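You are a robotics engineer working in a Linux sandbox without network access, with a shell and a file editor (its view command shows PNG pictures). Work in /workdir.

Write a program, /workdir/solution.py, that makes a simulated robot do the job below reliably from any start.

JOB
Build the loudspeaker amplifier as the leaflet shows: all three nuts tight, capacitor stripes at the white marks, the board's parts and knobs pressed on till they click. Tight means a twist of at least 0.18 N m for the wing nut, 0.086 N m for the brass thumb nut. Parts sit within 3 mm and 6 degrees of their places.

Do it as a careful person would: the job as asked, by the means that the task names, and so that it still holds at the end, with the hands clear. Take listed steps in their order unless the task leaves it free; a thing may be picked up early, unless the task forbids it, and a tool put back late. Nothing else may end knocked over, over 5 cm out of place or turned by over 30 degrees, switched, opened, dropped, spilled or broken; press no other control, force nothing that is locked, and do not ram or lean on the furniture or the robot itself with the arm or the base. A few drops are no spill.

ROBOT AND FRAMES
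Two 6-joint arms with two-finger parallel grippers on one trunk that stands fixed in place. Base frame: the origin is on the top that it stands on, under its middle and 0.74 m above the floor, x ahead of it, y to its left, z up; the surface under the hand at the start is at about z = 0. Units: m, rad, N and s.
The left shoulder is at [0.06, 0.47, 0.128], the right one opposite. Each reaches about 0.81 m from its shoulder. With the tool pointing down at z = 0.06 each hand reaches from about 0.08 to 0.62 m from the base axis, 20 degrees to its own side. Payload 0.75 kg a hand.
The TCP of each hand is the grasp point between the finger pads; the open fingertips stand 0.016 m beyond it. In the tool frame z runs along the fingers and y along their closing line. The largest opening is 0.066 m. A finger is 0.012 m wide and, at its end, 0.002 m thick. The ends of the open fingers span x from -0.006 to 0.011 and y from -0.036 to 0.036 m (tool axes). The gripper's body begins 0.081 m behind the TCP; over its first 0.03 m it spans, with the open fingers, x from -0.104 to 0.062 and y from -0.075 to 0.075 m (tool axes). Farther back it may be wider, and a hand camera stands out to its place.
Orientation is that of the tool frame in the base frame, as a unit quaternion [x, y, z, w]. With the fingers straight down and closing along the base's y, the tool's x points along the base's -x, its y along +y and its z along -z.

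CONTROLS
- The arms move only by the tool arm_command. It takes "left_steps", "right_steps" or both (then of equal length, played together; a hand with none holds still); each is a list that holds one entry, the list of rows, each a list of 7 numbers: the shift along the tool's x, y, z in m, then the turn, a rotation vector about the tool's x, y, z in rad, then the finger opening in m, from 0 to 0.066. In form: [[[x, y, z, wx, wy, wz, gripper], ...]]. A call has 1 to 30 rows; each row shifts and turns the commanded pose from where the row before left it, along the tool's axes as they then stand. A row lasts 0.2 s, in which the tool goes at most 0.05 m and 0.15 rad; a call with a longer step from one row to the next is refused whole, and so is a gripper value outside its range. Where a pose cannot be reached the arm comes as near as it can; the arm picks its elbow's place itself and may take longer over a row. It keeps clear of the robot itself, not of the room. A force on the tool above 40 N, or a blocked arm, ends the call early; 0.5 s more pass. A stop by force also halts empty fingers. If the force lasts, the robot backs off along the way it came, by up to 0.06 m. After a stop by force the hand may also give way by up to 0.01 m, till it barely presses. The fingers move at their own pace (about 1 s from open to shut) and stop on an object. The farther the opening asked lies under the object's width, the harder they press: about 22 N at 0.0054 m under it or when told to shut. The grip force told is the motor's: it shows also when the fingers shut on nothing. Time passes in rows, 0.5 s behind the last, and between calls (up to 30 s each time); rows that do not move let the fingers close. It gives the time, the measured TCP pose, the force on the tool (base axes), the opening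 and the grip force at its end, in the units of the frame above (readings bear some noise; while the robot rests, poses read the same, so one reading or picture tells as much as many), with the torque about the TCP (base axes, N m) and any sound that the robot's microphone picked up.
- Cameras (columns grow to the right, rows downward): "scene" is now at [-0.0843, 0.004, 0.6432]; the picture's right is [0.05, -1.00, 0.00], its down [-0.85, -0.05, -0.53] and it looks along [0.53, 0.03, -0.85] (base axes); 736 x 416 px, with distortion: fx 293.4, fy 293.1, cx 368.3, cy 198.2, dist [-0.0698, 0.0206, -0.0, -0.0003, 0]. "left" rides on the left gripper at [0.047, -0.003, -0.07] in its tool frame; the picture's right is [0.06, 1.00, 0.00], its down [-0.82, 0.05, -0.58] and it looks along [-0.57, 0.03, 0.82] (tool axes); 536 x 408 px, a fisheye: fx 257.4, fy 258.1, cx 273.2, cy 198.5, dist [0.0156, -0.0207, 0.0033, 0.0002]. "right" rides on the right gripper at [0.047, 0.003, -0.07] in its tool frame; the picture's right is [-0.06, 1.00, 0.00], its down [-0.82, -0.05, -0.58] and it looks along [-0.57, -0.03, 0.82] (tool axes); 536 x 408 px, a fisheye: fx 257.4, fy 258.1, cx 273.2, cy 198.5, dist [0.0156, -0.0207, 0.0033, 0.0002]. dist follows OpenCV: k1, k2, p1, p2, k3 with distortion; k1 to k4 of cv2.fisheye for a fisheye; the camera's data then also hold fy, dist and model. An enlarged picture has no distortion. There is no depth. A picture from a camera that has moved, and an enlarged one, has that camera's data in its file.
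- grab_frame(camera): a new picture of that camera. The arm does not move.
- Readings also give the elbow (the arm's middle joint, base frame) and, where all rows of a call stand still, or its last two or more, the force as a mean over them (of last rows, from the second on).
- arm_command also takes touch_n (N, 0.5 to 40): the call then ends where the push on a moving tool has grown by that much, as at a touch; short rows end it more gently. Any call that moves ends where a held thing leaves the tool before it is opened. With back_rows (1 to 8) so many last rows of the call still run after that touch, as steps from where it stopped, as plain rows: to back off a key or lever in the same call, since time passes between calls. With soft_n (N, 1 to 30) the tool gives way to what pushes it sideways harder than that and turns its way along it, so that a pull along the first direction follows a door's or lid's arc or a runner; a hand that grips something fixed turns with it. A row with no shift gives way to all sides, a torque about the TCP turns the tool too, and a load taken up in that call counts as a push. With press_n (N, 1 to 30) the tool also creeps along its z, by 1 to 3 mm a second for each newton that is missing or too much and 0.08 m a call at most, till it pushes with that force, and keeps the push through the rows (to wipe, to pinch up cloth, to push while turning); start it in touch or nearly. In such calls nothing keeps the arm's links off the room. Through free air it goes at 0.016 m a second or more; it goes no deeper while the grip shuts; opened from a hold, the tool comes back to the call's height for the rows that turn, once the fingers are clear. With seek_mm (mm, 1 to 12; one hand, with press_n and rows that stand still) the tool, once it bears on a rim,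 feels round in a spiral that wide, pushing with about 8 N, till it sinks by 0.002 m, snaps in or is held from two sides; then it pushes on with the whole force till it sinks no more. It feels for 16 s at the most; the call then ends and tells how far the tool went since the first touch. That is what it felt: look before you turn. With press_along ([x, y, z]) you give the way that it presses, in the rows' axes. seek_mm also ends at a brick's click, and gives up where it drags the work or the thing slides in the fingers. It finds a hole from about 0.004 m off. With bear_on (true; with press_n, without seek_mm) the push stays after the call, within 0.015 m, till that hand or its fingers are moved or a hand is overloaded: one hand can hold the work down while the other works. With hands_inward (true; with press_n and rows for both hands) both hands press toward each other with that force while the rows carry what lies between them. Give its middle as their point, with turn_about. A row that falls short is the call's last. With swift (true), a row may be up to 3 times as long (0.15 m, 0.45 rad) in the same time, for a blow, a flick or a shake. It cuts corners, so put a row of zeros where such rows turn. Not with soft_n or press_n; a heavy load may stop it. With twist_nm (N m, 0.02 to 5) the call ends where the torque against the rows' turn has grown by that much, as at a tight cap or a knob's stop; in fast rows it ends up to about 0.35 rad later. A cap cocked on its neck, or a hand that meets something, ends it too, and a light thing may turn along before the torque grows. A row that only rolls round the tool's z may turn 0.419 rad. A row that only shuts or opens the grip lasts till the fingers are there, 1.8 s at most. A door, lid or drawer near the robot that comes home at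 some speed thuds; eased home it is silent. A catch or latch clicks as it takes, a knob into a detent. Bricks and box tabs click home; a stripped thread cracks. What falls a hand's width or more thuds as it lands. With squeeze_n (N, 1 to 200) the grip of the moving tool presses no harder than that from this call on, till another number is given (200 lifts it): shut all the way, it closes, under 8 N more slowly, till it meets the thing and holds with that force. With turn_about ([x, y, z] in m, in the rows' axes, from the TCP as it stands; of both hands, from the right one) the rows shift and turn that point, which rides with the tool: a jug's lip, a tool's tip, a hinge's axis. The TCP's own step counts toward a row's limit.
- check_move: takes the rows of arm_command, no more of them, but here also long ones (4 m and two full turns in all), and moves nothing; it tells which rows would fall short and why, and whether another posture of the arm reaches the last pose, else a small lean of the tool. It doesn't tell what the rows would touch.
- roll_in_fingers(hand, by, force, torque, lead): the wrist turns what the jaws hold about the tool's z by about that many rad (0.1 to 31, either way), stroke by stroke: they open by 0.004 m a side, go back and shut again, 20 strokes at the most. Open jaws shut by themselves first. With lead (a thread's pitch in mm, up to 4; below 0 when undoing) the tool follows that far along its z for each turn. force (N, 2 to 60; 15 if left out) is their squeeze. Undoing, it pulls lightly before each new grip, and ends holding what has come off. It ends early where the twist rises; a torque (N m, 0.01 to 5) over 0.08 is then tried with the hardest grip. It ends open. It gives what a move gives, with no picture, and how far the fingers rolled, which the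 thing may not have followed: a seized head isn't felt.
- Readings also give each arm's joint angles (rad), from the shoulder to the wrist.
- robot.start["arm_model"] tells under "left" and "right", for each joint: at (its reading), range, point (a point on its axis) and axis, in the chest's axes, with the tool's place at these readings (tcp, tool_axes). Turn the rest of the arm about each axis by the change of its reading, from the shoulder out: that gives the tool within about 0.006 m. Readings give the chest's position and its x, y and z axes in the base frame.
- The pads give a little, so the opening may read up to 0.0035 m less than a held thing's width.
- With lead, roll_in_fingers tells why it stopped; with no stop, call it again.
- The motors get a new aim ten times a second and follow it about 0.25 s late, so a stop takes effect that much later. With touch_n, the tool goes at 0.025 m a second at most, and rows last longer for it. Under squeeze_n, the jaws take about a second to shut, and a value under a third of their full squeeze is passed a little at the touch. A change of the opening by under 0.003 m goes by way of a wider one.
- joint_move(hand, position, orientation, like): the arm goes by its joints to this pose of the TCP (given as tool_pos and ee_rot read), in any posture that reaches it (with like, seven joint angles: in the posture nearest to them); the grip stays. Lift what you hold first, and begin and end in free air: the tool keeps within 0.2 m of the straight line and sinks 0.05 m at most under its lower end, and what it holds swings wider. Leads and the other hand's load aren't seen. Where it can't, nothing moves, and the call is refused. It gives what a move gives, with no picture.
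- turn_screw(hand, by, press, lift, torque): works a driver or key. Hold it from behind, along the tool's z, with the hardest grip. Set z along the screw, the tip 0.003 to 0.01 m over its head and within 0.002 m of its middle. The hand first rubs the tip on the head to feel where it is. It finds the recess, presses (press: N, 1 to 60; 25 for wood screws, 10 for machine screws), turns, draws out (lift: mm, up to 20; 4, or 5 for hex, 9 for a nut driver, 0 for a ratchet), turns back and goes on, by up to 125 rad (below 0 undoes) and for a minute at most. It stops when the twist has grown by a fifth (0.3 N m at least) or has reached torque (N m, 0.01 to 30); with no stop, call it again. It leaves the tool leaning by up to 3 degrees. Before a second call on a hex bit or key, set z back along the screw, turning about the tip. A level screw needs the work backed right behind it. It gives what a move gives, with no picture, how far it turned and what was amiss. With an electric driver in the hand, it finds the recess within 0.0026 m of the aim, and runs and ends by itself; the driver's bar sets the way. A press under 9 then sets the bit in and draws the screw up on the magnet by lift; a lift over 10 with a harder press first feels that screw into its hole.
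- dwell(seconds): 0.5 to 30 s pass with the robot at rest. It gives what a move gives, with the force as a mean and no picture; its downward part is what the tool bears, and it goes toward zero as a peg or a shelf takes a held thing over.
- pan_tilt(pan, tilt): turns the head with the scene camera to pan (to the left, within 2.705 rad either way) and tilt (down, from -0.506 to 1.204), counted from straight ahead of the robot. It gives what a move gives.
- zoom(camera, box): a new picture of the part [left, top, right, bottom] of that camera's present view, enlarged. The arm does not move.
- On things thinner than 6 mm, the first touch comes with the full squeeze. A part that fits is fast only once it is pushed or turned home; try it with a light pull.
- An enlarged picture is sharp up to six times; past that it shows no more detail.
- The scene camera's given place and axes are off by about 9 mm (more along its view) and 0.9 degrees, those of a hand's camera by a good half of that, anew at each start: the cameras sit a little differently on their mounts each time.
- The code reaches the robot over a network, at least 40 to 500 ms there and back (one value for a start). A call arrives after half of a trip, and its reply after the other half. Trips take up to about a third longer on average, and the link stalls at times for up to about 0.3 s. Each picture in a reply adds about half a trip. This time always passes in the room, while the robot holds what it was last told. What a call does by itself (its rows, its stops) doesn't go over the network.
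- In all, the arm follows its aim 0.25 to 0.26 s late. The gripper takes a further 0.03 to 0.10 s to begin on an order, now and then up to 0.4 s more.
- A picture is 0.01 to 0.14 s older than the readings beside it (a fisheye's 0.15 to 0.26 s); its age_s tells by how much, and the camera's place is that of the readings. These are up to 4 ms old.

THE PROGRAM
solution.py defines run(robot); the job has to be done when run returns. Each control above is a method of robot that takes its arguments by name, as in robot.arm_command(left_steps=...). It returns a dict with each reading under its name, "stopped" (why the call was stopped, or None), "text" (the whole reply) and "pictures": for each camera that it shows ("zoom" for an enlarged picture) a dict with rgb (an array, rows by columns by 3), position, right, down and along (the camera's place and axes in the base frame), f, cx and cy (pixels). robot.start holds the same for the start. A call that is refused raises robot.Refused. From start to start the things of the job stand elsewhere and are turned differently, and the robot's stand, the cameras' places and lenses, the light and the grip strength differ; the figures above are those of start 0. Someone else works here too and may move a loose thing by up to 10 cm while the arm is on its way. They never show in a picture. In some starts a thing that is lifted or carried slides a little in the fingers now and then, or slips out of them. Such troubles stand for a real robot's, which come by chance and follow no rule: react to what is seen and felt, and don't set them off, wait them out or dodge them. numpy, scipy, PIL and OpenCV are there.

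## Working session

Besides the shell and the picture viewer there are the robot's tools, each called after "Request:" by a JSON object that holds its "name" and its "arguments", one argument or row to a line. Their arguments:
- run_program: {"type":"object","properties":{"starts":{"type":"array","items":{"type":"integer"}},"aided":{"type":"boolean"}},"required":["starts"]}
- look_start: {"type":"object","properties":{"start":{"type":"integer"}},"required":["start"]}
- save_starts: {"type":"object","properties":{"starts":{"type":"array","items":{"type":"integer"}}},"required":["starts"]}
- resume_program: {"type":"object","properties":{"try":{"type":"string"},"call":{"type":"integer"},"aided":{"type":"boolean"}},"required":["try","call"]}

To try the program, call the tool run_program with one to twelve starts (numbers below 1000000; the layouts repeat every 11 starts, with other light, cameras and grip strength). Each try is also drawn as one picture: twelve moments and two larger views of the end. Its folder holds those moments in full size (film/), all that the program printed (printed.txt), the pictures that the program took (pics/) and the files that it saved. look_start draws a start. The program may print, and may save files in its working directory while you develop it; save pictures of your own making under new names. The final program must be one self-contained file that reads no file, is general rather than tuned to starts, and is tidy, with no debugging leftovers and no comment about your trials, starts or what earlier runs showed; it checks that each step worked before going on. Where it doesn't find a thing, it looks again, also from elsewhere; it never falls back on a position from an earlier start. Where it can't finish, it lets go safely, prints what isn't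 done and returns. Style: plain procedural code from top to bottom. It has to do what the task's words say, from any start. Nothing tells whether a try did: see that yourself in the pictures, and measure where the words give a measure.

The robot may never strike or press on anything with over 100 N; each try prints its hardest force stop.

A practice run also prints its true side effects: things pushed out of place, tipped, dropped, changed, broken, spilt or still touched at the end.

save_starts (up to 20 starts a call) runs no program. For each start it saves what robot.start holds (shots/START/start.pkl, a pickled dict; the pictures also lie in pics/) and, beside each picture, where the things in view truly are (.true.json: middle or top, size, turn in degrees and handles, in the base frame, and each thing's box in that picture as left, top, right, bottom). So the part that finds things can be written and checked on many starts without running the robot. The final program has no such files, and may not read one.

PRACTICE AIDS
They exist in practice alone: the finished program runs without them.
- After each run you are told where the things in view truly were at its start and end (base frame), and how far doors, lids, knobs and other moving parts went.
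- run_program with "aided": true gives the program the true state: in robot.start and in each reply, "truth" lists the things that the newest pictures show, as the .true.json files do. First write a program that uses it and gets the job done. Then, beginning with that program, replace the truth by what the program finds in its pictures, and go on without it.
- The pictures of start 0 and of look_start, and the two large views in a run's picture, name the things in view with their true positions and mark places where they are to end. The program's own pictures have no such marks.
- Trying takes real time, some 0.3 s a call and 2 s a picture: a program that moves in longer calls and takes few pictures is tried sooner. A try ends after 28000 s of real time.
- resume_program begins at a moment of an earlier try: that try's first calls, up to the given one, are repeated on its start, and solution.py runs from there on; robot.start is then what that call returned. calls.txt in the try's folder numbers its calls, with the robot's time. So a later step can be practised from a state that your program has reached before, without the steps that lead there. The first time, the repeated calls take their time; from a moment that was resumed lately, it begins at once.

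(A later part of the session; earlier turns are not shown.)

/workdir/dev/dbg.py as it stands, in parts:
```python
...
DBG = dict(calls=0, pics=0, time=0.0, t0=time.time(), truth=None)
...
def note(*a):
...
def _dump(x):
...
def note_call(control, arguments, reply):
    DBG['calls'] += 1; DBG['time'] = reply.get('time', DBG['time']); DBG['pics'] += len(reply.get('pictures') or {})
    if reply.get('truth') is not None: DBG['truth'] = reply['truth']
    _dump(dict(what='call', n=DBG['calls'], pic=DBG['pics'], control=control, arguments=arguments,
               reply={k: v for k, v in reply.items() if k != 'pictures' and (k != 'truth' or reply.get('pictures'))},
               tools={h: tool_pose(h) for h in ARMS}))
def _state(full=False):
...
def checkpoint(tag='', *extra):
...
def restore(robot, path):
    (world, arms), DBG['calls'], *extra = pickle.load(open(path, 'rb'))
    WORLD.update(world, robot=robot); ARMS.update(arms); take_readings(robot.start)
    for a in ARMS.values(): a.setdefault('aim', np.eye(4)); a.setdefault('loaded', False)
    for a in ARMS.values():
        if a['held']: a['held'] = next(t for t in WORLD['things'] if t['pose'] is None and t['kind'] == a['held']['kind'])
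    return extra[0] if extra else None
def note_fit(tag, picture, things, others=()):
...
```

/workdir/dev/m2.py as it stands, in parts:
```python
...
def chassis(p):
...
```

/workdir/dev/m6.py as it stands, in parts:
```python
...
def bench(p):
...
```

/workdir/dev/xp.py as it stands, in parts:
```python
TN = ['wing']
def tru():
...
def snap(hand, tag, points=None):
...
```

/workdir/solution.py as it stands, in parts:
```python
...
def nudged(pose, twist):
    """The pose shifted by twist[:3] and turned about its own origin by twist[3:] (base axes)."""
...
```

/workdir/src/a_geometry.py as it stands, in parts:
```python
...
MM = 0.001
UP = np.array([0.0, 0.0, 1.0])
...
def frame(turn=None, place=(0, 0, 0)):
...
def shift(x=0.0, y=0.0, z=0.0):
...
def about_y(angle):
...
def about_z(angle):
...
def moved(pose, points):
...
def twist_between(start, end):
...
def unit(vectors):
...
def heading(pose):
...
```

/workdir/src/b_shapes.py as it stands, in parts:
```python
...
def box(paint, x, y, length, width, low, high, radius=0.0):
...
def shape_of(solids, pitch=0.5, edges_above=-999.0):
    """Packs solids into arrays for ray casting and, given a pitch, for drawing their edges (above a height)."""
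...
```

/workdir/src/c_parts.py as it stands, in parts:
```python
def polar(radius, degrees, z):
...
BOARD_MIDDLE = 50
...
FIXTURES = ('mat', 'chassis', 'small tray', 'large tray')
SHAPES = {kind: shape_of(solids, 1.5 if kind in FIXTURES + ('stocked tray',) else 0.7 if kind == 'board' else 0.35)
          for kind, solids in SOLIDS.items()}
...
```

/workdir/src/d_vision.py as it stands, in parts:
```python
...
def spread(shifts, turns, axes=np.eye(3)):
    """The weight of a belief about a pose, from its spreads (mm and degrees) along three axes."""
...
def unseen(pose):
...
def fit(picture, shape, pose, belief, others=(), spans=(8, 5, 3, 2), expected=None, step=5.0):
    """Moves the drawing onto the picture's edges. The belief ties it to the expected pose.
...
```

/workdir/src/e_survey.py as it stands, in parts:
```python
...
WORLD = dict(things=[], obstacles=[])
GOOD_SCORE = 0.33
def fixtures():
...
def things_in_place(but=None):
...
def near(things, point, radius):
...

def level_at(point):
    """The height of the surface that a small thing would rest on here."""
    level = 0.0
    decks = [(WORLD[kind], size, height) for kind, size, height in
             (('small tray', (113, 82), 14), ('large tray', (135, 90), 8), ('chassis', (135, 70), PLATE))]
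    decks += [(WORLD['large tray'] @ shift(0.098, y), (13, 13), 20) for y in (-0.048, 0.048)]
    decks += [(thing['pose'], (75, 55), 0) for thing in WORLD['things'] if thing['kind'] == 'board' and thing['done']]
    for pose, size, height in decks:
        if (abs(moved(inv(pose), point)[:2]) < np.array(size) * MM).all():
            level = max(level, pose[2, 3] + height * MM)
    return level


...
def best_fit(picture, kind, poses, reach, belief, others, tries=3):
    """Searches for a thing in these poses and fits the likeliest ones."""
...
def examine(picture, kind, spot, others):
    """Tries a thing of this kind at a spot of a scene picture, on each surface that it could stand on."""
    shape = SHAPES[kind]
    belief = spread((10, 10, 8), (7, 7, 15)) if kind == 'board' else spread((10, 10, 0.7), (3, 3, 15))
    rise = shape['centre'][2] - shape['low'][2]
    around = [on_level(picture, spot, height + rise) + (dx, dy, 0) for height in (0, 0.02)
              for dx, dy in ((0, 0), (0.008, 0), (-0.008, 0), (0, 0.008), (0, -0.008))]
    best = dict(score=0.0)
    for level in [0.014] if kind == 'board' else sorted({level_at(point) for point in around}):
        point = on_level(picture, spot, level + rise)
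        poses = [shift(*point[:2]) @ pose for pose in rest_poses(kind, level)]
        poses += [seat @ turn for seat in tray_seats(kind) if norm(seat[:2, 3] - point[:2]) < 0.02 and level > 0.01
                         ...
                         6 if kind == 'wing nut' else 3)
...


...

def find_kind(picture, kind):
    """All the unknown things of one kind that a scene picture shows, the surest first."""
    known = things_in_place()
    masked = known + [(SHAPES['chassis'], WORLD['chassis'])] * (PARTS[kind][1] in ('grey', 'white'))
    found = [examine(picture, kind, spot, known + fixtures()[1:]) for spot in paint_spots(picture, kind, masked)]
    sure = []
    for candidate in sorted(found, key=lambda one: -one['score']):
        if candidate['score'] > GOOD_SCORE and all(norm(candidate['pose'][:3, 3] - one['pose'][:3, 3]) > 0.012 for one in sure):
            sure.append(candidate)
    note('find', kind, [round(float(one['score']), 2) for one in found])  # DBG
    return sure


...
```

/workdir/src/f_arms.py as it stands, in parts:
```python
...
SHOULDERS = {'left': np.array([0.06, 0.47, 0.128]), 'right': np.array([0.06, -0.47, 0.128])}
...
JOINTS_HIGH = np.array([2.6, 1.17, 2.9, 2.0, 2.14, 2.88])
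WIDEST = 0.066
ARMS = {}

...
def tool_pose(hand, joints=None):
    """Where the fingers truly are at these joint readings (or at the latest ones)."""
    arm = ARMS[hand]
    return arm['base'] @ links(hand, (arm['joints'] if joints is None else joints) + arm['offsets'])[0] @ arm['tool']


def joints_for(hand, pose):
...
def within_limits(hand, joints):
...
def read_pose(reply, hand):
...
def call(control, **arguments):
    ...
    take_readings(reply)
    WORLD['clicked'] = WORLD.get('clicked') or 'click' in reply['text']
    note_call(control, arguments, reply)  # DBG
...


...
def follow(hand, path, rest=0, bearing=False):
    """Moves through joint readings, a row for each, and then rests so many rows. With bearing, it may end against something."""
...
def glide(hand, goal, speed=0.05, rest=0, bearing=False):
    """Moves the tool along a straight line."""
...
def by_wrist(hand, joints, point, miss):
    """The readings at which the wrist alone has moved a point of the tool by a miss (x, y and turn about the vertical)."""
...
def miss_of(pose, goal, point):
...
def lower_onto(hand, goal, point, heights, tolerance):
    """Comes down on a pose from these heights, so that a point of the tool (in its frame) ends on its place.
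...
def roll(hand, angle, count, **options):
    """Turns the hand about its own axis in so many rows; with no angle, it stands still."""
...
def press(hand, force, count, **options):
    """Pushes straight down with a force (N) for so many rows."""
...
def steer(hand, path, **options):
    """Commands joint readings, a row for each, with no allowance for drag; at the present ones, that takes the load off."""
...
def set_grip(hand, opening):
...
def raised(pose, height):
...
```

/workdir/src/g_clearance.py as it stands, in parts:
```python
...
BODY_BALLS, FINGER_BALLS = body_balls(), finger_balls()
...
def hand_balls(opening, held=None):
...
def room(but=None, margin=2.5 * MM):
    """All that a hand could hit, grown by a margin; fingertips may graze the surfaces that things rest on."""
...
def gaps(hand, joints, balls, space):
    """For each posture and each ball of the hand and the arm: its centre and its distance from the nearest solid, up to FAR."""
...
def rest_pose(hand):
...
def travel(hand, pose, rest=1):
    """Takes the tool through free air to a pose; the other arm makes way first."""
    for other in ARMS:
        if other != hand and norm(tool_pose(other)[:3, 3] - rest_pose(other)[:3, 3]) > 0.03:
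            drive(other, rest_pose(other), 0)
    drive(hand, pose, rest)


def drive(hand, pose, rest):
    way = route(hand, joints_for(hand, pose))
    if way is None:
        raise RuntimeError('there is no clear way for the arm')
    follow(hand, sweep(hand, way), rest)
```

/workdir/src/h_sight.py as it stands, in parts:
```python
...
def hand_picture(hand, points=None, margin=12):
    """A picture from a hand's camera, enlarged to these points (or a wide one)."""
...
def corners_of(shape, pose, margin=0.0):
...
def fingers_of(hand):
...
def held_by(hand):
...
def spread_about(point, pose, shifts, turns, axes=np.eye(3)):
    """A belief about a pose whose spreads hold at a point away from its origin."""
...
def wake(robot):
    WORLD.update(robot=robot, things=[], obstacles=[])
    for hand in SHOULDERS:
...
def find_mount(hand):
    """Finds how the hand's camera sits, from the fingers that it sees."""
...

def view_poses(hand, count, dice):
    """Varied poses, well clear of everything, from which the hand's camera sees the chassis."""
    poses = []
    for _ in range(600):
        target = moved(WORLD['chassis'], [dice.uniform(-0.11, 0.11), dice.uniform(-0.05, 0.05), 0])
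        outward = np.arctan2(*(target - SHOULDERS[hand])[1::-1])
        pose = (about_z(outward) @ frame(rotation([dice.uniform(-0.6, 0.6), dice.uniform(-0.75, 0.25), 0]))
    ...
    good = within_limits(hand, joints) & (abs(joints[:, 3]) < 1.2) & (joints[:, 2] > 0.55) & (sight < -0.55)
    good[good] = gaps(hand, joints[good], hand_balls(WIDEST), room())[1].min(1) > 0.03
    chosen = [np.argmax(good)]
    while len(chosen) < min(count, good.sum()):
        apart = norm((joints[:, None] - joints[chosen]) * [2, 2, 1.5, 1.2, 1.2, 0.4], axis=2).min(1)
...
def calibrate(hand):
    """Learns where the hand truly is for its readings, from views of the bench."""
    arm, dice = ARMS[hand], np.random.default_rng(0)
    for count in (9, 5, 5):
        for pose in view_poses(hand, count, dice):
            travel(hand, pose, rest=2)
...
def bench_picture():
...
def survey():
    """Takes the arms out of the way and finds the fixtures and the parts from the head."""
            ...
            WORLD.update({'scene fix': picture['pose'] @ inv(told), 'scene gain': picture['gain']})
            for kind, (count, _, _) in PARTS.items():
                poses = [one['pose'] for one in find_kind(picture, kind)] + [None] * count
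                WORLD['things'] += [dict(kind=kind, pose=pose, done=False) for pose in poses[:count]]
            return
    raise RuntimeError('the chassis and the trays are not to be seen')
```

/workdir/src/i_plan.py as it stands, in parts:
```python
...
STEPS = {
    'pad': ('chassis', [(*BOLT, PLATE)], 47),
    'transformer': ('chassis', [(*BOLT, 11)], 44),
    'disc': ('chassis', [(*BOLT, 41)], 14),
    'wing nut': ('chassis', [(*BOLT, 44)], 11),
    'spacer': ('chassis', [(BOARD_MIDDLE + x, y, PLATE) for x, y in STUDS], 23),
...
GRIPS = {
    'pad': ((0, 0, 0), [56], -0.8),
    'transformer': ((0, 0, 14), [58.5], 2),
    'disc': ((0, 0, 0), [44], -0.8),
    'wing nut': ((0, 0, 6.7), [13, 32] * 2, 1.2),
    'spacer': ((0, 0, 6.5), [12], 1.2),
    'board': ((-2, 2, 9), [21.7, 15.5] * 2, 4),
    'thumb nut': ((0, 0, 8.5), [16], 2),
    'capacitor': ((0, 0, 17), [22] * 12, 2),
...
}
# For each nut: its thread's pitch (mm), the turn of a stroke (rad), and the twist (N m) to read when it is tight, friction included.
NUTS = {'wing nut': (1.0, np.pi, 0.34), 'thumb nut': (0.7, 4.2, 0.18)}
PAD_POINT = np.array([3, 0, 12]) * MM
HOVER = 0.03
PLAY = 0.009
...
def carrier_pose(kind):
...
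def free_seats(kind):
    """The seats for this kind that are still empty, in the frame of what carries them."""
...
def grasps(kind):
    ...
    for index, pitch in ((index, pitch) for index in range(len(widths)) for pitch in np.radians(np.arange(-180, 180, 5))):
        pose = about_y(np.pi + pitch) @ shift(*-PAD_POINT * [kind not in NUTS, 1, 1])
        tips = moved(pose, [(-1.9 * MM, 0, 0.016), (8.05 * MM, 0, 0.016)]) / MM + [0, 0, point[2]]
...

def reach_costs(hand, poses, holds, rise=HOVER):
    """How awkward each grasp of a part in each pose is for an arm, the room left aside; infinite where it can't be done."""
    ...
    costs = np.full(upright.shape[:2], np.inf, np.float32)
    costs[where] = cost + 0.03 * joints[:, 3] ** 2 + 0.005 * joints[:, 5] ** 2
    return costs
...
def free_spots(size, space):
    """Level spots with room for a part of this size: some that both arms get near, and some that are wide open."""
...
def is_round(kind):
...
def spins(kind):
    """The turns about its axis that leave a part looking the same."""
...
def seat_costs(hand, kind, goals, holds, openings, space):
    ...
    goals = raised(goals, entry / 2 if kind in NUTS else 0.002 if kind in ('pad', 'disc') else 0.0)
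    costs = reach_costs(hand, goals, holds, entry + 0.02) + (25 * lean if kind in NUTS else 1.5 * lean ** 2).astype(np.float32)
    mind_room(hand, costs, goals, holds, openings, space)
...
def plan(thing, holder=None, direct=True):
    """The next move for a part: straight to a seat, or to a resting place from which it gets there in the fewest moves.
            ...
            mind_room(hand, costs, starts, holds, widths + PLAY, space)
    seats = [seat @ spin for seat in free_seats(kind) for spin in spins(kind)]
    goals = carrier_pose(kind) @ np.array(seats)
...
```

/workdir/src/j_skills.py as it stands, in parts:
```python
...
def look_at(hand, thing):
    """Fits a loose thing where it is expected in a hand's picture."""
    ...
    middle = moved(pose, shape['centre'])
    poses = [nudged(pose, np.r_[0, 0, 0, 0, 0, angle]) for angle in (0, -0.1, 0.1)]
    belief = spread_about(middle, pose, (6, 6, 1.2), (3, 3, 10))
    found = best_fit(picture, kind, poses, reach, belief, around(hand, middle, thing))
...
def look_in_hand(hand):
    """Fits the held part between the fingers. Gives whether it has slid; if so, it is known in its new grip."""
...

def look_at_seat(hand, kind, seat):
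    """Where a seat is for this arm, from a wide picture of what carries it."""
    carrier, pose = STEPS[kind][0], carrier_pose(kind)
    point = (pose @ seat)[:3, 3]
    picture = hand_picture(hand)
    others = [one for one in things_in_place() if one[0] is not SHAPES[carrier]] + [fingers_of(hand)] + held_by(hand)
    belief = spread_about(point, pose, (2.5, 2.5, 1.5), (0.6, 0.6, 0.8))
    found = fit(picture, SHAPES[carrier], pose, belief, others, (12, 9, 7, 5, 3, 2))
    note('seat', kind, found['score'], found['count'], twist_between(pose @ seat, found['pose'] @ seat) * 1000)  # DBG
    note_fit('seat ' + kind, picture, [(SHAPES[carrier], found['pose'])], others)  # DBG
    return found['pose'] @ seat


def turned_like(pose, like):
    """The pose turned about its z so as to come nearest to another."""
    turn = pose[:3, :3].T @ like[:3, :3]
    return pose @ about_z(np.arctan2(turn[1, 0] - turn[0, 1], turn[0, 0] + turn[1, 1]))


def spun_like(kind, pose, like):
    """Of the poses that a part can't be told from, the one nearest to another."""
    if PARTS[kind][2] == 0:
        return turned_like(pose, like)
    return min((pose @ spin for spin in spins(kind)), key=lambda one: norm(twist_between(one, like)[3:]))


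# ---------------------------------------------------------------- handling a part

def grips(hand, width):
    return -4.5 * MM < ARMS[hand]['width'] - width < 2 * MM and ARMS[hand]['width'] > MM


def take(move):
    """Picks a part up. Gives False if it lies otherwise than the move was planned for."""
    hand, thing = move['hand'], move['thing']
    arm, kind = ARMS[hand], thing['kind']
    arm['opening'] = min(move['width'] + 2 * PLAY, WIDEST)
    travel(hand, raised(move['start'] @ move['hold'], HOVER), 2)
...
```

```bash
cd /workdir; python3 - <<'E'
p='src/j_skills.py';s=open(p).read()
a=s.index("def look_at_seat(");b=s.index("def turned_like(")
s=s[:a]+'''def look_at_seat(hand, kind, seat):
    """Where a seat is for this arm, from a wide picture of what carries it. The chassis is known anew from that."""
    carrier, pose = STEPS[kind][0], carrier_pose(kind)
    shape, point = SHAPES[carrier], (pose @ seat)[:3, 3]
    picture = hand_picture(hand)
    others = [one for one in things_in_place() if one[0] is not shape] + [fingers_of(hand)] + held_by(hand)
    belief = spread_about(point, pose, (2.5, 2.5, 1.5), (0.6, 0.6, 0.8))
    found = fit(picture, shape, pose, belief, others, (12, 9, 7, 5, 3, 2))
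    if found['edges'] < 0.5:
        belief = spread_about(point, pose, (8, 8, 1.5), (0.6, 0.6, 3))
        wider = fit(picture, shape, pose, belief, others, (36, 28, 20, 14, 9, 7, 5, 3, 2))
        found = wider if wider['edges'] > found['edges'] + 0.05 else found
    note('seat', kind, found['score'], found['edges'], found['count'], twist_between(pose @ seat, found['pose'] @ seat) * 1000)  # DBG
    note_fit('seat ' + kind, picture, [(shape, found['pose'])], others)  # DBG
    if found['edges'] < 0.2:
        raise RuntimeError(f'the {carrier} is not where it was')
    follow_chassis(pose @ seat, found['pose'] @ seat)
    return found['pose'] @ seat


def look_at_seated(hand, thing):
    """Finds a part's seat, and how high the part stands over it (None if the part isn't there)."""
    kind = thing['kind']
    seat = look_at_seat(hand, kind, thing['seat'])
    thing['pose'] = turned_like(seat, thing['pose']) if kind in NUTS else seat
    found = look_at(hand, thing)
    sight = unit(moved(found['pose'], SHAPES[kind]['centre']) - (tool_pose(hand) @ ARMS[hand]['mount'])[:3, 3])
    off = found['pose'][:3, 3] - seat[:3, 3]
    off -= sight * (off[:2] @ sight[:2]) / (sight[:2] @ sight[:2] + 0.03)
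    turn = twist_between(seat, spun_like(kind, found['pose'], seat))[5]
    note('SEATED', kind, found['score'], off * 1000, np.degrees(turn), thing['fast'], tru())  # DBG
    if kind in NUTS:
        thing['pose'] = turned_like(seat, found['pose'])
    return seat, off[2] if found['score'] > 0.15 and norm(off[:2]) < 4 * MM else None


'''+s[b:]
a=s.index("def take(")
s=s[:a]+'''def sits_as_planned(move):
    """Looks at the held part, and tells whether it sits in the fingers nearly as the move has it."""
    thing, planned = move['thing'], inv(move['hold'])
    look_in_hand(move['hand'])
    thing['grip'] = spun_like(thing['kind'], thing['grip'], planned)
    change = twist_between(planned, thing['grip'])
    return norm(change[:3]) < 5 * MM and norm(change[3:]) < 0.2


def take(move):
    """Picks a part up. Gives False if it lies or sits otherwise than the move was planned for."""
    hand, thing = move['hand'], move['thing']
    arm, kind = ARMS[hand], thing['kind']
    arm['opening'] = min(move['width'] + 2 * PLAY, WIDEST)
    travel(hand, raised(move['start'] @ move['hold'], HOVER), 2)
    thing['pose'] = move['start']
    found = look_at(hand, thing)
    if found['score'] < 0.25 / (1 + thing['misses']):
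        thing.update(pose=None, last=thing['pose'], misses=thing['misses'] + 1)
        raise RuntimeError(f'the {kind} is not where it was')
    thing['pose'] = pose = spun_like(kind, found['pose'], move['start'])
    change = twist_between(move['start'], pose)
    if norm(change[:3]) > 6 * MM or norm(change[3:]) > 0.2:
        note('REPLAN', change * 1000)  # DBG
        return False
    arm['opening'] = min(move['width'] + PLAY, WIDEST)
    goal = (turned_like(pose, move['start']) if is_round(kind) else pose) @ move['hold']
    lower_onto(hand, goal, PAD_POINT, (0.022, 0.012, 0.005), 1.1 * MM)
    note('at grip', twist_between(goal, tool_pose(hand)) * 1000)  # DBG
    if norm(miss_of(tool_pose(hand), goal, PAD_POINT)[:3]) > 4.5 * MM:
        raise RuntimeError(f'the fingers do not get round the {kind}')
    grip = inv(tool_pose(hand)) @ pose
    set_grip(hand, 0.0)
    note('shut', arm['width'] * 1000, move['width'] * 1000, twist_between(goal, tool_pose(hand)) * 1000)  # DBG
    if not grips(hand, move['width']):
        raise RuntimeError(f'the fingers did not close on the {kind} as they should')
    middle = moved(grip, np.array(GRIPS[kind][0]) * MM)
    grip = shift(y=-middle[1]) @ grip
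    thing.update(pose=None, last=pose, grip=grip, taken=grip, width=move['width'])
    arm['held'] = thing
    glide(hand, raised(goal, HOVER), 0.03, 2)
    return sits_as_planned(move)


def height_over(hand, seat):
    return (inv(seat) @ tool_pose(hand) @ ARMS[hand]['held']['grip'])[2, 3]


def bring(move, height):
    """Carries the held part to a height over its goal. Tells whether it still sits as planned."""
    travel(move['hand'], raised(move['goal'], height) @ inv(move['thing']['grip']), 2)
    return sits_as_planned(move)


def sink(hand, seat, level):
    """Lowers the held part to a level over a seat, or till it stays well behind. Gives the height that it gets to."""
    start, first = tool_pose(hand), height_over(hand, seat)
    aim = height = first
    while aim > level and height - aim < 4 * MM:
        aim = max(level, aim - (9 * MM if aim == first else 6 * MM if first - aim < 15 * MM else 12 * MM))
        glide(hand, raised(start, aim - first), 0.01, 1, bearing=True)
        height = height_over(hand, seat)
        note('sink', height * 1000, aim * 1000)  # DBG
    return height


def feel_about(hand, seat, level):
    """Slides the held part in widening rings, bearing lightly, till it sinks to a level. Tells whether it did."""
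    grip = ARMS[hand]['held']['grip']
    point = moved(grip, (0, 0, SHAPES[ARMS[hand]['held']['kind']]['low'][2]))
    for radius in np.array([1.2, 2.0, 2.8, 3.6]) * MM:
        pose = raised(tool_pose(hand), -2.5 * MM)
        middle = miss_of(pose, seat @ inv(grip), point)[[0, 1, 3]]
        ring = [middle + (*polar(radius * min(index, 3, 17 - index) / 3, 26 * index, 0)[:2], 0) for index in range(18)]
        follow(hand, [by_wrist(hand, joints_for(hand, pose), point, miss) for miss in ring], 1, bearing=True)
        note('ring', radius * 1000, (inv(seat) @ tool_pose(hand) @ grip)[:3, 3] * 1000)  # DBG
        if height_over(hand, seat) < level + 1.5 * MM and sink(hand, seat, level - 3 * MM) < level:
            return True
    return False


def withdraw(hand, opening):
    """Takes the load off the hand, opens it and lifts it clear."""
    steer(hand, [ARMS[hand]['joints']])
    set_grip(hand, opening)
    glide(hand, raised(tool_pose(hand), HOVER), 0.03, 2)


def let_go(hand):
    thing, ARMS[hand]['held'] = ARMS[hand]['held'], None
    thing['pose'] = tool_pose(hand) @ thing['grip']
    withdraw(hand, thing['width'] + 0.7 * PLAY)


def set_down(move):
    """Rests the held part somewhere, to be taken in another grip."""
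    hand, thing = move['hand'], move['thing']
    if not bring(move, HOVER):
        return
    lower_onto(hand, raised(move['goal'], 4 * MM) @ inv(thing['grip']), PAD_POINT, (0.012, 0.004), 3 * MM)
    sink(hand, frame(None, move['goal'][:3, 3]), -3 * MM)
    let_go(hand)
    thing.update(pose=shift(*(thing['pose'] - move['goal'])[:2, 3]) @ move['goal'], fumbles=0)
    found = look_at(hand, thing)
    if found['score'] < 0.25:
        raise RuntimeError(f'the {thing["kind"]} does not rest as it was set down')
    thing['pose'] = found['pose']


def lay_down(hand):
    """Puts the held part on the nearest free spot in whatever way it hangs."""
    thing = ARMS[hand]['held']
    shape = SHAPES[thing['kind']]
    for spot in sorted(free_spots(shape['size'], room(thing)), key=lambda spot: norm(spot - tool_pose(hand)[:3, 3])):
        pose = about_z(np.arctan2(*(spot - SHOULDERS[hand])[1::-1])) @ about_y(np.pi)
        lowest = min(moved(pose @ thing['grip'], shape['point'])[:, 2].min(), -0.017)
        pose = shift(*spot - [*moved(pose @ thing['grip'], shape['centre'])[:2], lowest]) @ pose
        if within_limits(hand, joints_for(hand, raised(pose, HOVER))):
            travel(hand, raised(pose, HOVER))
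            sink(hand, frame(None, (pose @ thing['grip'])[:3, 3]), -2 * MM)
            let_go(hand)
            thing.update(pose=None, last=thing['pose'], fumbles=0)
            return


def entry_of(kind, seat):
    """How far over its seat a part meets its guide; the plain studs are shorter than the threaded ones."""
    plain = kind == 'spacer' and (seat[0, 3] - BOARD_MIDDLE * MM) * seat[1, 3] < 0
    return (STEPS[kind][2] - 4 * plain) * MM


def thread_on(move, seat):
    """Gets the held part onto its bolt, stud, shaft or holes. Tells whether it did."""
    hand, thing = move['hand'], move['thing']
    kind = thing['kind']
    entry = entry_of(kind, move['seat'])
    level = entry - 2.5 * MM
    lower_onto(hand, raised(seat, entry + 2.5 * MM) @ inv(thing['grip']), moved(thing['grip'], (0, 0, SHAPES[kind]['low'][2])),
               (0.016, 0.009, 0.004), 0.7 * MM)
    note('offered', twist_between(seat, tool_pose(hand) @ thing['grip']) * 1000)  # DBG
    checkpoint('offered ' + kind, move, seat)  # DBG
    snap(hand, 'offered ' + kind, corners_of(SHAPES[kind], seat, 0.012))  # DBG
    height = sink(hand, seat, level - 3 * MM)
    note('sunk', (inv(seat) @ tool_pose(hand) @ thing['grip'])[:3, 3] * 1000)  # DBG
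    snap(hand, 'sunk ' + kind, corners_of(SHAPES[kind], seat, 0.012))  # DBG
    if height < level or feel_about(hand, seat, level):
        return True
    snap(hand, 'felt ' + kind, corners_of(SHAPES[kind], seat, 0.012))  # DBG
    press(hand, 6, 3, seek_mm=4)
    note('sought', (inv(seat) @ tool_pose(hand) @ thing['grip'])[:3, 3] * 1000)  # DBG
    snap(hand, 'sought ' + kind, corners_of(SHAPES[kind], seat, 0.012))  # DBG
    return height_over(hand, seat) < level


def click_home(hand, seat):
    """Presses the held part on, harder and harder, till it clicks. Tells whether it did."""
    for force in (6, 10, 15, 22):
        if not WORLD['clicked']:
            press(hand, force, 12)
            note('pressed', force, (inv(seat) @ tool_pose(hand) @ ARMS[hand]['held']['grip'])[:3, 3] * 1000)  # DBG
    snap(hand, 'pressed', corners_of(SHAPES[ARMS[hand]['held']['kind']], seat, 0.012))  # DBG
    return WORLD['clicked']


def put_on(move):
    """Puts the held part on its seat and lets go; a nut gets its first turn."""
    hand, thing = move['hand'], move['thing']
    kind = thing['kind']
    if not bring(move, entry_of(kind, move['seat']) + 0.022):
        return
    seat = carrier_pose(kind) @ move['seat'] if kind == 'board' else look_at_seat(hand, kind, move['seat'])
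    WORLD['clicked'] = False
    if not thread_on(move, seat):
        thing['fumbles'] += 1
        glide(hand, raised(tool_pose(hand), 0.02), 0.03)
        return
    thing.update(seat=move['seat'], hand=hand, fast=False)
    if kind in NUTS:
        joints, point = ARMS[hand]['joints'], moved(thing['grip'], (0, 0, 0))
        place = moved(tool_pose(hand), point)
        stroke(hand, raised(tool_pose(hand), -2 * MM), point, place, joints[5], min(joints[5] + 4, 2.1))
    elif STEPS[kind][0] == 'board':
        thing['fast'] = click_home(hand, seat)
    else:
        thing['fast'] = sink(hand, seat, -2 * MM) < 2.5 * MM
    thing['over'] = inv(WORLD['chassis']) @ raised(tool_pose(hand), HOVER)
    let_go(hand)


# ---------------------------------------------------------------- turning a nut

def twist(hand, reply):
    return -read_pose(reply, hand)[:3, 2] @ reply[hand + '_wrist_torque']


def rolled_to(hand, pose, point, place, angle):
    """The readings for a pose with the hand rolled to an angle, and a point of it brought over a place by the wrist."""
    joints = np.r_[joints_for(hand, pose)[:5], angle]
    return by_wrist(hand, joints, point, np.r_[(place - moved(tool_pose(hand, joints), point))[:2], 0])


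def stroke(hand, pose, point, place, start, end):
    """Rolls the hand from one angle to another about a point of it, which stays over a place, or till the twist grows."""
    angles = np.linspace(start, end, min(int(abs(end - start) / 0.14) + 2, 31))[1:]
    return steer(hand, [rolled_to(hand, pose, point, place, angle) for angle in angles], twist_nm=0.1)


def stroke_start(hand, pose, length, thing):
    """The wrist's reading from which strokes of this length have the most room."""
    angles = np.arange(-2.55, 2.81, 0.1) - ARMS[hand]['offsets'][5]
    joints = np.c_[np.tile(joints_for(hand, pose)[:5], (len(angles), 1)), angles]
    gap = gaps(hand, joints, BODY_BALLS, room(thing))[1][:, :len(BODY_BALLS)].min(1)
    starts = angles[angles + length + 0.7 < angles[-1]]
    rooms = [gap[(angles > start - 0.3) & (angles < start + length + 0.7)].min() for start in starts]
    note('stroke room', max(rooms) * 1000)  # DBG
    return starts[np.argmax(np.array(rooms) - 1e-4 * starts)]


def tighten(hand, kind):
    """Turns on in small steps while the twist is high. Tells whether the nut is tight."""
    enough, slipping = NUTS[kind][2:]
    readings = []
    while len(readings) < 50 and ARMS[hand]['joints'][5] + ARMS[hand]['offsets'][5] < 2.9 and ARMS[hand]['width'] > 0.009:
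        readings.append(twist(hand, roll(hand, 0.025, 2)))
        if readings[-1] > enough - 0.04:
            readings += [twist(hand, roll(hand, 0, 1)) for _ in range(3)]
        note('tighten', readings[-1], ARMS[hand]['joints'][5] * 1000, ARMS[hand]['width'] * 1000)  # DBG
        if len(readings) > 3 and np.mean(readings[-4:]) > enough or len(readings) > 15 and np.mean(readings[-12:]) > slipping:
            return True
        if len(readings) > 4 and np.mean(readings[-5:]) < 0.085:
            break
    return False


def screw_down(hand, thing, seat, height):
    """Comes down on a nut that is on its thread, runs it down stroke by stroke and tightens it."""
    arm, kind = ARMS[hand], thing['kind']
    pitch, length = NUTS[kind][:2]
    opening = max(GRIPS[kind][1]) * MM + 1.2 * PLAY
    lean, trim = WORLD['chassis'] @ thing['over'], np.zeros(3)
    lean = shift(*-moved(lean, PAD_POINT * UP)) @ lean
    start = stroke_start(hand, shift(*moved(seat, (0, 0, 0.007))) @ lean, length, thing)
    wings = arm['joints'][5] + heading(inv(tool_pose(hand)) @ thing['pose'])
    for count in range(20):
        begin = start + ((wings - start + 0.3) % np.pi - 0.3) * (kind == 'wing nut')
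        place = moved(seat, (0, 0, max(height + 0.006, 0.0075)))
        set_grip(hand, opening)
        roll(hand, begin - arm['joints'][5], int(abs(begin - arm['joints'][5]) / 0.4) + 1)
        for _ in range(4):
            pose = shift(*place + trim * UP) @ lean
            joints = rolled_to(hand, pose, PAD_POINT, place + trim, begin)
            if count == 0:
                lower_onto(hand, tool_pose(hand, joints), PAD_POINT, (0.022, 0.012, 0.005), 1.1 * MM)
                break
            steer(hand, np.linspace(arm['joints'], joints, 3)[[-1, -1]])
            miss = place - moved(tool_pose(hand), PAD_POINT)
            trim = np.clip(trim + 0.6 * miss, [-0.004, -0.004, -0.01], [0.004, 0.004, 0.01])
            note('regrip', miss * 1000, trim * 1000)  # DBG
            if norm(miss[:2]) < 2 * MM and abs(miss[2]) < 2.5 * MM:
                break
        if count % 3 == 0: snap(hand, 'stroke ' + kind, corners_of(SHAPES[kind], seat, 0.012))  # DBG
        set_grip(hand, 0.0)
        if arm['width'] < (min(GRIPS[kind][1]) - 3) * MM:
            raise RuntimeError(f'the fingers slip off the {kind}')
        reply = stroke(hand, pose, PAD_POINT, place + trim, begin, start + length)
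        note('turn', begin, arm['joints'][5], 'w', arm['width'] * 1000, 'twist', twist(hand, reply), 'h', height * 1000, (place - moved(tool_pose(hand), PAD_POINT)) * 1000, reply['stopped'])  # DBG
        wings = arm['joints'][5]
        height -= (wings - begin) * pitch * MM / (2 * np.pi)
        thing['fast'] = bool(reply['stopped'] or twist(hand, reply) > 0.1) and tighten(hand, kind)
        if thing['fast']:
            break
    withdraw(hand, opening)
'''
open(p,'w').write(s)

p='src/i_plan.py';s=open(p).read()
s=s.replace("""# For each nut: its thread's pitch (mm), the turn of a stroke (rad), and the twist (N m) to read when it is tight, friction included.
NUTS = {'wing nut': (1.0, np.pi, 0.34), 'thumb nut': (0.7, 4.2, 0.18)}""","""# For each nut: its thread's pitch (mm), the turn of a stroke (rad), and two readings of the twist (N m, with the wrist's
# friction): the one to stop at, and the least that shows it tight when the fingers slip on it before that.
NUTS = {'wing nut': (1.0, np.pi, 0.34, 0.28), 'thumb nut': (0.7, 4.2, 0.24, 0.125)}""")
s=s.replace("shift(*-PAD_POINT * [kind not in NUTS, 1, 1])","shift(*-PAD_POINT)")
s=s.replace("def reach_costs(hand, poses, holds, rise=HOVER):","def reach_costs(hand, poses, holds, rise=HOVER, wrist=0.0):")
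s=s.replace("0.005 * joints[:, 5] ** 2","0.005 * (joints[:, 5] - wrist) ** 2")
s=s.replace("costs = reach_costs(hand, goals, holds, entry + 0.02) + (25 * lean if kind in NUTS else 1.5 * lean ** 2).astype(np.float32)",
"costs = reach_costs(hand, goals, holds, entry + 0.02, -2.0 * (kind in NUTS))\n    costs += 25 * lean if kind in NUTS else 1.5 * lean ** 2")
s=s.replace("seats = [seat @ spin for seat in free_seats(kind) for spin in spins(kind)]","seats = [seat @ spin for seat in free_seats(kind) for spin in spins('thumb nut' if kind in NUTS else kind)]")
s=s.replace("'thumb nut': ((0, 0, 8.5), [16], 2)","'thumb nut': ((0, 0, 7.5), [16], 2)")
open(p,'w').write(s)

p='src/e_survey.py';s=open(p).read()
s=s.replace('''def level_at(point):''','''def follow_chassis(old, new):
    """Slides the chassis, with all that is on it, as a frame on it has gone from one pose to another."""
    change = shift(*new[:2, 3]) @ about_z(twist_between(old, new)[5]) @ shift(*-old[:2, 3])
    WORLD['chassis'] = change @ WORLD['chassis']
    for thing in WORLD['things']:
        if thing['seat'] is not None and thing['pose'] is not None:
            thing['pose'] = change @ thing['pose']


def level_at(point):''')
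s=s.replace('''def find_kind(picture, kind):
    """All the unknown things of one kind that a scene picture shows, the surest first."""
    known = things_in_place()
''','''def find_kind(picture, kind, hands):
    """The poses of all the unknown things of one kind that a wide picture shows, the surest first."""
    known = things_in_place() + hands
''')
s=s.replace("""    note('find', kind, [round(float(one['score']), 2) for one in found])  # DBG
    return sure""","""    note('find', kind, [round(float(one['score']), 2) for one in found])  # DBG
    return [one['pose'] for one in sure]""")
open(p,'w').write(s)

p='src/h_sight.py';s=open(p).read()
s=s.replace('''def view_poses(hand, count, dice):
    """Varied poses, well clear of everything, from which the hand's camera sees the chassis."""
    poses = []
    for _ in range(600):
        target = moved(WORLD['chassis'], [dice.uniform(-0.11, 0.11), dice.uniform(-0.05, 0.05), 0])
''','''def view_poses(hand, area, reach, count):
    """Varied poses, well clear of everything, from which the hand's camera sees the ground within reach (x, y) of a frame."""
    poses, dice = [], WORLD['dice']
    for _ in range(600):
        target = moved(area, [*dice.uniform(-1, 1, 2) * reach, 0])
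''')
s=s.replace('''    good[good] = gaps(hand, joints[good], hand_balls(WIDEST), room())[1].min(1) > 0.03
    chosen = [np.argmax(good)]
''','''    if not good.any():
        return []
    good[good] = gaps(hand, joints[good], hand_balls(WIDEST), room())[1].min(1) > 0.03
    chosen = list(np.nonzero(good)[0][:1])
''')
s=s.replace("""    arm, dice = ARMS[hand], np.random.default_rng(0)
    for count in (9, 5, 5):
        for pose in view_poses(hand, count, dice):""","""    arm = ARMS[hand]
    for count in (9, 5, 5):
        for pose in view_poses(hand, WORLD['chassis'], (0.11, 0.05), count):""")
s=s.replace("WORLD.update(robot=robot, things=[], obstacles=[])","WORLD.update(robot=robot, things=[], obstacles=[], clicked=False, dice=np.random.default_rng(0))")
s=s.replace("""            for kind, (count, _, _) in PARTS.items():
                poses = [one['pose'] for one in find_kind(picture, kind)] + [None] * count
                WORLD['things'] += [dict(kind=kind, pose=pose, done=False) for pose in poses[:count]]
            return
    raise RuntimeError('the chassis and the trays are not to be seen')
""","""            WORLD['things'] = [dict(kind=kind, pose=None, last=WORLD['mat'], seat=None, done=False, misses=0, fumbles=0)
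                               for kind in PARTS for _ in range(PARTS[kind][0])]
            find_things(picture)
            return
    raise RuntimeError('the chassis and the trays are not to be seen')


def loose_things(kind):
    held = [arm['held'] for arm in ARMS.values()]
    return [thing for thing in WORLD['things']
            if thing['kind'] == kind and thing['seat'] is None and not any(thing is one for one in held)]


def is_there(picture, thing):
    \"\"\"Whether a wide picture shows a thing where it is known to be, or can't tell.\"\"\"
    shape, pose = SHAPES[thing['kind']], thing['pose']
    others = near(things_in_place(thing) + fixtures()[1:], pose[:3, 3], 0.06)
    found = fit(picture, shape, pose, spread((2, 2, 0.7), (2, 2, 5)), others, (7, 5, 3, 2))
    return found['score'] > GOOD_SCORE or found['count'] > 0 and found['share'] < 0.4


def find_things(picture):
    \"\"\"Looks in a scene picture for each loose thing that is missing or isn't where it was.\"\"\"
    hands = [(shape_of([box('side', -25, 0, 180, 150, -260, -70), box('side', 0, 0, 60, 130, -70, 16)], None), tool_pose(hand))
             for hand in ARMS]
    doubted = [thing for kind in PARTS for thing in loose_things(kind) if thing['pose'] is None or not is_there(picture, thing)]
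    former = [(thing['kind'], thing['pose']) for thing in doubted if thing['pose'] is not None]
    for thing in doubted:
        thing['pose'] = None
    for kind in PARTS:
        wanted = [thing for thing in doubted if thing['kind'] == kind]
        poses = find_kind(picture, kind, hands) if wanted else []
        poses += [pose for one, pose in former if one == kind and all(norm((pose - new)[:3, 3]) > 0.015 for new in poses)]
        for thing, pose in zip(wanted, poses):
            thing['pose'] = pose
        if wanted: note('found', kind, len(wanted), [pose[:3, 3].round(3) for pose in poses[:len(wanted)]])  # DBG


def look_over():
    \"\"\"Takes the arms out of the way, and finds anew from the head what has moved.\"\"\"
    for hand in ARMS:
        park(hand)
    picture = bench_picture()
    note_scene(picture)  # DBG
    for kind in FIXTURES[1:]:
        pose, others = WORLD[kind], things_in_place() + fixtures()[:1]
        found = fit(picture, SHAPES[kind], pose, spread((5, 5, 0.3), (0.1, 0.1, 2)), others, (16, 12, 8, 5, 3, 2))
        if found['edges'] < 0.3:
            wider = best_fit(picture, kind, [pose @ about_z(angle) for angle in np.radians(np.arange(-36, 37, 3))], 0.11,
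                             spread((15, 15, 0.3), (0.1, 0.1, 3)), fixtures()[:1])
            wider = fit(picture, SHAPES[kind], wider['pose'], spread((5, 5, 0.3), (0.1, 0.1, 2)), others, (5, 3, 2))
            found = wider if wider['edges'] > found['edges'] + 0.1 else found
        note('fixture', kind, found['edges'], twist_between(pose, found['pose']) * 1000)  # DBG
        if kind == 'chassis':
            follow_chassis(pose, found['pose'])
        elif norm((found['pose'] - pose)[:3, 3]) > 2 * MM:
            WORLD[kind] = shift(*found['pose'][:2, 3]) @ about_z(heading(found['pose']))
    find_things(picture)


def hunt(thing):
    \"\"\"Looks for a missing thing with the hands' cameras: from all sides where it was last, then over the whole bench.\"\"\"
    last = thing['last'][:3, 3] * [1, 1, 0]
    spots = [np.array([x, y, 0]) for x in (0.08, 0.23, 0.38, 0.52) for y in np.arange(-0.32, 0.5, 0.16)]
    for spot, count in [(last, 4)] + [(spot, 1) for spot in sorted(spots, key=lambda spot: norm(spot - last))]:
        hand = min(ARMS, key=lambda hand: abs(norm(spot - SHOULDERS[hand]) - 0.4))
        ARMS[hand]['opening'] = WIDEST
        for pose in view_poses(hand, shift(*spot), (0.02, 0.02), count):
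            travel(hand, pose, rest=2)
            picture = hand_picture(hand)
            note_fit('hunt', picture, [])  # DBG
            poses = find_kind(picture, thing['kind'], [fingers_of(hand)])
            if poses:
                thing['pose'] = poses[0]
                return
    raise RuntimeError(f'the {thing["kind"]} is not to be found')
""")
open(p,'w').write(s)

p='src/g_clearance.py';s=open(p).read()
s=s.replace('''    for other in ARMS:
        if other != hand and norm(tool_pose(other)[:3, 3] - rest_pose(other)[:3, 3]) > 0.03:
            drive(other, rest_pose(other), 0)
    drive(hand, pose, rest)
''','''    for other in ARMS:
        if other != hand:
            park(other)
    drive(hand, pose, rest)


def park(hand):
    if norm(tool_pose(hand)[:3, 3] - rest_pose(hand)[:3, 3]) > 0.03:
        drive(hand, rest_pose(hand), 0)
''')
open(p,'w').write(s)
p='src/f_arms.py';s=open(p).read()
s=s.replace("WORLD['clicked'] = WORLD.get('clicked') or 'click' in reply['text']","WORLD['clicked'] |= 'click' in reply['text']")
open(p,'w').write(s)
E
cat > src/k_job.py <<'E'


# ---------------------------------------------------------------- the job

def make_fast(thing):
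    """Looks at a part that has been put on its seat, and counts it done or goes on with it."""
    hand, kind = thing['hand'], thing['kind']
    over = WORLD['chassis'] @ thing['over']
    if norm((tool_pose(hand) - over)[:3, 3]) > 0.012:
        travel(hand, over, 2)
    seat, height = look_at_seated(hand, thing)
    if height is None:
        thing.update(pose=None, last=seat, seat=None)
        raise RuntimeError(f'the {kind} has not stayed on its seat')
    if thing['fast'] and height < 3.5 * MM:
        thing['done'] = True
    elif kind in NUTS:
        screw_down(hand, thing, seat, min(max(height, 0), entry_of(kind, thing['seat']) - 4 * MM))
    else:
        thing['done'] = True
        note('NOT FAST', kind)  # DBG


def advance(kind):
    """Takes the next step towards filling a seat for this kind of part."""
    checkpoint('advance ' + kind)  # DBG
    TN[:] = [kind.split()[0] if 'knob' not in kind else 'knob']  # DBG
    holder = next((hand for hand, arm in ARMS.items() if arm['held']), None)
    begun = [thing for thing in WORLD['things'] if thing['seat'] is not None and not thing['done']]
    known = [thing for thing in loose_things(kind) if thing['pose'] is not None]
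    if begun:
        return make_fast(begun[0])
    if holder:
        move = plan(ARMS[holder]['held'], holder, ARMS[holder]['held']['fumbles'] < 2)
    elif known:
        move = min((plan(thing) for thing in known), key=lambda move: move['cost'])
    else:
        return hunt(loose_things(kind)[0])
    if np.isinf(move['cost']):
        if holder:
            lay_down(holder)
        raise RuntimeError(f'no hand gets at the {kind}')
    note('MOVE', kind, move['hand'], move['cost'], 'seat' if move['seat'] is not None else 'rest', move['goal'][:3, 3], 'lean', np.degrees(np.arccos(-move['hold'][2, 2])), 'w', move['width'], holder)  # DBG
    if kind == 'board' and move['seat'] is not None and not holder:
        travel(move['hand'], raised(move['goal'] @ move['hold'], HOVER), 2)
        look_at_seat(move['hand'], kind, move['seat'])
    if holder or take(move):
        set_down(move) if move['seat'] is None else put_on(move)


def recover():
    """After a trouble: lets go of what shouldn't be held, lifts the hands clear and looks over the bench."""
    for hand, arm in ARMS.items():
        thing = arm['held']
        if thing and (arm['width'] < 0.8 * MM or thing['seat'] is not None):
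            arm['held'], thing['last'] = None, tool_pose(hand)
            thing['pose'] = None if thing['seat'] is None else carrier_pose(thing['kind']) @ thing['seat']
        if tool_pose(hand)[2, 3] < 0.11:
            withdraw(hand, 0.0 if arm['held'] else max(arm['opening'], arm['width'] + 0.7 * PLAY))
    look_over()


def build():
    """Goes through the leaflet's steps, and gives up on one only after many troubles."""
    for kind in STEPS:
        troubles, upset = 0, False
        for _ in range(30 * PARTS[kind][0]):
            try:
                if upset:
                    recover()
                upset = False
                advance(kind)
            except RuntimeError as trouble:
                note('TROUBLE', kind, trouble)  # DBG
                troubles, upset = troubles + 1, True
                if troubles > 6 + 2 * PARTS[kind][0]:
                    raise
            if not free_seats(kind):
                break
        else:
            raise RuntimeError(f'the {kind} does not go on')


def stand_clear():
    for hand, arm in ARMS.items():
        if arm['held'] and arm['width'] > 0.8 * MM and arm['held']['seat'] is None:
            lay_down(hand)
        elif tool_pose(hand)[2, 3] < 0.11:
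            withdraw(hand, max(arm['opening'], arm['width'] + 0.7 * PLAY))
        park(hand)


def run(robot):
    wake(robot)
    try:
        survey()
        for hand in ARMS:
            find_mount(hand)
            calibrate(hand)
        build()
    except RuntimeError as trouble:
        print('Stopped:', trouble)
    checkpoint('end')  # DBG
    try:
        stand_clear()
    except RuntimeError as trouble:
        print('The hands could not be parked:', trouble)
    missing = [kind for kind in STEPS if free_seats(kind)]
    print('Not done: ' + ', '.join(missing) if missing else 'The amplifier is built.')
E
cat dev/r1.py; cat >> dev/dbg.py <<'E'
def note_scene(picture):
    os.makedirs('fits', exist_ok=True)
    cv2.imwrite('fits/%04d_scene.jpg' % DBG['calls'], picture['rgb'][:, :, ::-1])
    _dump(dict(what='scene', n=DBG['calls'], picture={k: v for k, v in picture.items() if k != 'rgb'}, state=_state()))
E
```

```text
def run(robot):
    wake(robot)
    survey()
    checkpoint('surveyed')
    for hand in ARMS:
        find_mount(hand)
        calibrate(hand)
    checkpoint('calibrated')
```

```bash
cd /workdir; python3 - <<'E'
p='src/j_skills.py';s=open(p).read()
s=s.replace("""    poses = [nudged(pose, np.r_[0, 0, 0, 0, 0, angle]) for angle in (0, -0.1, 0.1)]
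""","""    angles = np.radians(np.arange(-90, 90, 12) if kind == 'wing nut' else (0, -6, 6))
    poses = [nudged(pose, np.r_[0, 0, 0, 0, 0, angle]) for angle in angles]
""")
s=s.replace("""    if found['score'] < 0.25 / (1 + thing['misses']):
        thing.update(pose=None, last=thing['pose'], misses=thing['misses'] + 1)
        raise RuntimeError(f'the {kind} is not where it was')
""","""    if found['score'] < 0.25 / (1 + misses_at(kind, thing['pose'])):
        missed(thing)
""")
s=s.replace("""    if not grips(hand, move['width']):
        raise""","""    if arm['width'] < SHUT:
        missed(thing)
    if not grips(hand, move['width']):
        raise""")
s=s.replace("""    return -4.5 * MM < ARMS[hand]['width'] - width < 2 * MM and ARMS[hand]['width'] > MM
""","""    return -4.5 * MM < ARMS[hand]['width'] - width < 2 * MM


def missed(thing):
    WORLD['misses'].append((thing['kind'], thing['pose']))
    thing.update(pose=None, last=thing['pose'])
    raise RuntimeError(f'the {thing["kind"]} is not where it was')
""")
s=s.replace("""    look_in_hand(move['hand'])
    thing['grip'] = spun""","""    if ARMS[move['hand']]['width'] < SHUT:
        raise RuntimeError(f'the {thing["kind"]} has slipped out')
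    look_in_hand(move['hand'])
    thing['grip'] = spun""")
s=s.replace("thing.update(seat=move['seat'], hand=hand, fast=False)","thing.update(seat=move['seat'], hand=hand, fast=False, over=inv(WORLD['chassis']) @ raised(seat @ inv(thing['grip']), HOVER))")
s=s.replace("    thing['over'] = inv(WORLD['chassis']) @ raised(tool_pose(hand), HOVER)\n","")
s=s.replace("raised(tool_pose(hand), -2 * MM), point, place","raised(tool_pose(hand), -5 * MM), point, place")
open(p,'w').write(s)
p='src/f_arms.py';s=open(p).read()
s=s.replace("WIDEST = 0.066\n","WIDEST, SHUT = 0.066, 0.0007\n")
open(p,'w').write(s)
p='src/k_job.py';s=open(p).read()
s=s.replace("0.8 * MM","SHUT")
open(p,'w').write(s)
p='src/e_survey.py';s=open(p).read()
s=s.replace('''    sure = []
    for candidate''','''    for candidate in found:
        candidate['score'] *= 0.6 ** misses_at(kind, candidate['pose'])
    sure = []
    for candidate''')
s=s.replace('''def find_kind(''','''def misses_at(kind, pose):
    """How often a hand has come in vain for such a thing here."""
    return sum(one == kind and norm((place - pose)[:3, 3]) < 0.012 for one, place in WORLD['misses'])


def find_kind(''')
s=s.replace("    best = dict(score=0.0)\n    for level in","    best = unseen(np.eye(4))\n    for level in")
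open(p,'w').write(s)
p='src/h_sight.py';s=open(p).read()
s=s.replace("things=[], obstacles=[], clicked","things=[], obstacles=[], misses=[], clicked").replace("done=False, misses=0, fumbles=0","done=False, fumbles=0")
s=s.replace('''    """Whether a wide picture shows a thing where it is known to be, or can't tell."""
''','')
s=s.replace("""    found = fit(picture, shape, pose, spread((2, 2, 0.7), (2, 2, 5)), others, (7, 5, 3, 2))
    return found['score'] > GOOD_SCORE or found['count'] > 0 and found['share'] < 0.4
""","""    return fit(picture, shape, pose, spread((2, 2, 0.7), (2, 2, 5)), others, (7, 5, 3, 2))['score'] > GOOD_SCORE
""")
open(p,'w').write(s)
p='dev/dbg.py';s=open(p).read()
s=s.replace("""    if reply.get('truth') is not None""","""    if 'sound' in reply['text'].lower() or 'click' in reply['text'] or 'heard' in reply['text']: note('SOUND', [l for l in reply['text'].split('\\n') if not l.startswith(('left', 'right', 'chest', 'head', 'time'))])
    if reply.get('truth') is not None""")
s=s.replace("""    for a in ARMS.values():
        if a['held']: a['held'] = next(t for t in WORLD['things'] if t['pose'] is None and t['kind'] == a['held']['kind'])
""","""    WORLD.setdefault('misses', []); WORLD.setdefault('clicked', False); WORLD.setdefault('dice', np.random.default_rng(0))
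    for t in WORLD['things']: t.setdefault('seat', None); t.setdefault('fumbles', 0); t.setdefault('last', WORLD['mat'])
""")
open(p,'w').write(s)
E
cat > dev/res.sh <<'E'
#!/bin/bash
# res.sh RUNDIR CALL : solution.py that restores a checkpoint and goes on with the job
cd /workdir; printf "\n\ndef run(robot):\n    restore(robot, '/workdir/runs/%s/state_%04d.pkl')\n    $3\n    try:\n        build()\n    except RuntimeError as e:\n        print('Stopped', e)\n    checkpoint('end')\n    stand_clear()\n    print([k for k in STEPS if free_seats(k)])\n" $1 $2 > /tmp/res.py
./mk.sh src/*.py dev/dbg.py dev/xp.py /tmp/res.py
E
chmod +x dev/res.sh
python3 - <<'E'
p='/workdir/src/k_job.py';s=open(p).read()
s=s.replace("""        for _ in range(30 * PARTS[kind][0]):
            try:
""","""        for _ in range(30 * PARTS[kind][0]):
            if not free_seats(kind):
                break
            try:
""").replace("""            if not free_seats(kind):
                break
        else:""","""        else:""")
open(p,'w').write(s)
E
dev/res.sh 019_start22 571; python3 -m pyflakes solution.py 2>/dev/null | head
```

```text
(no output)
```

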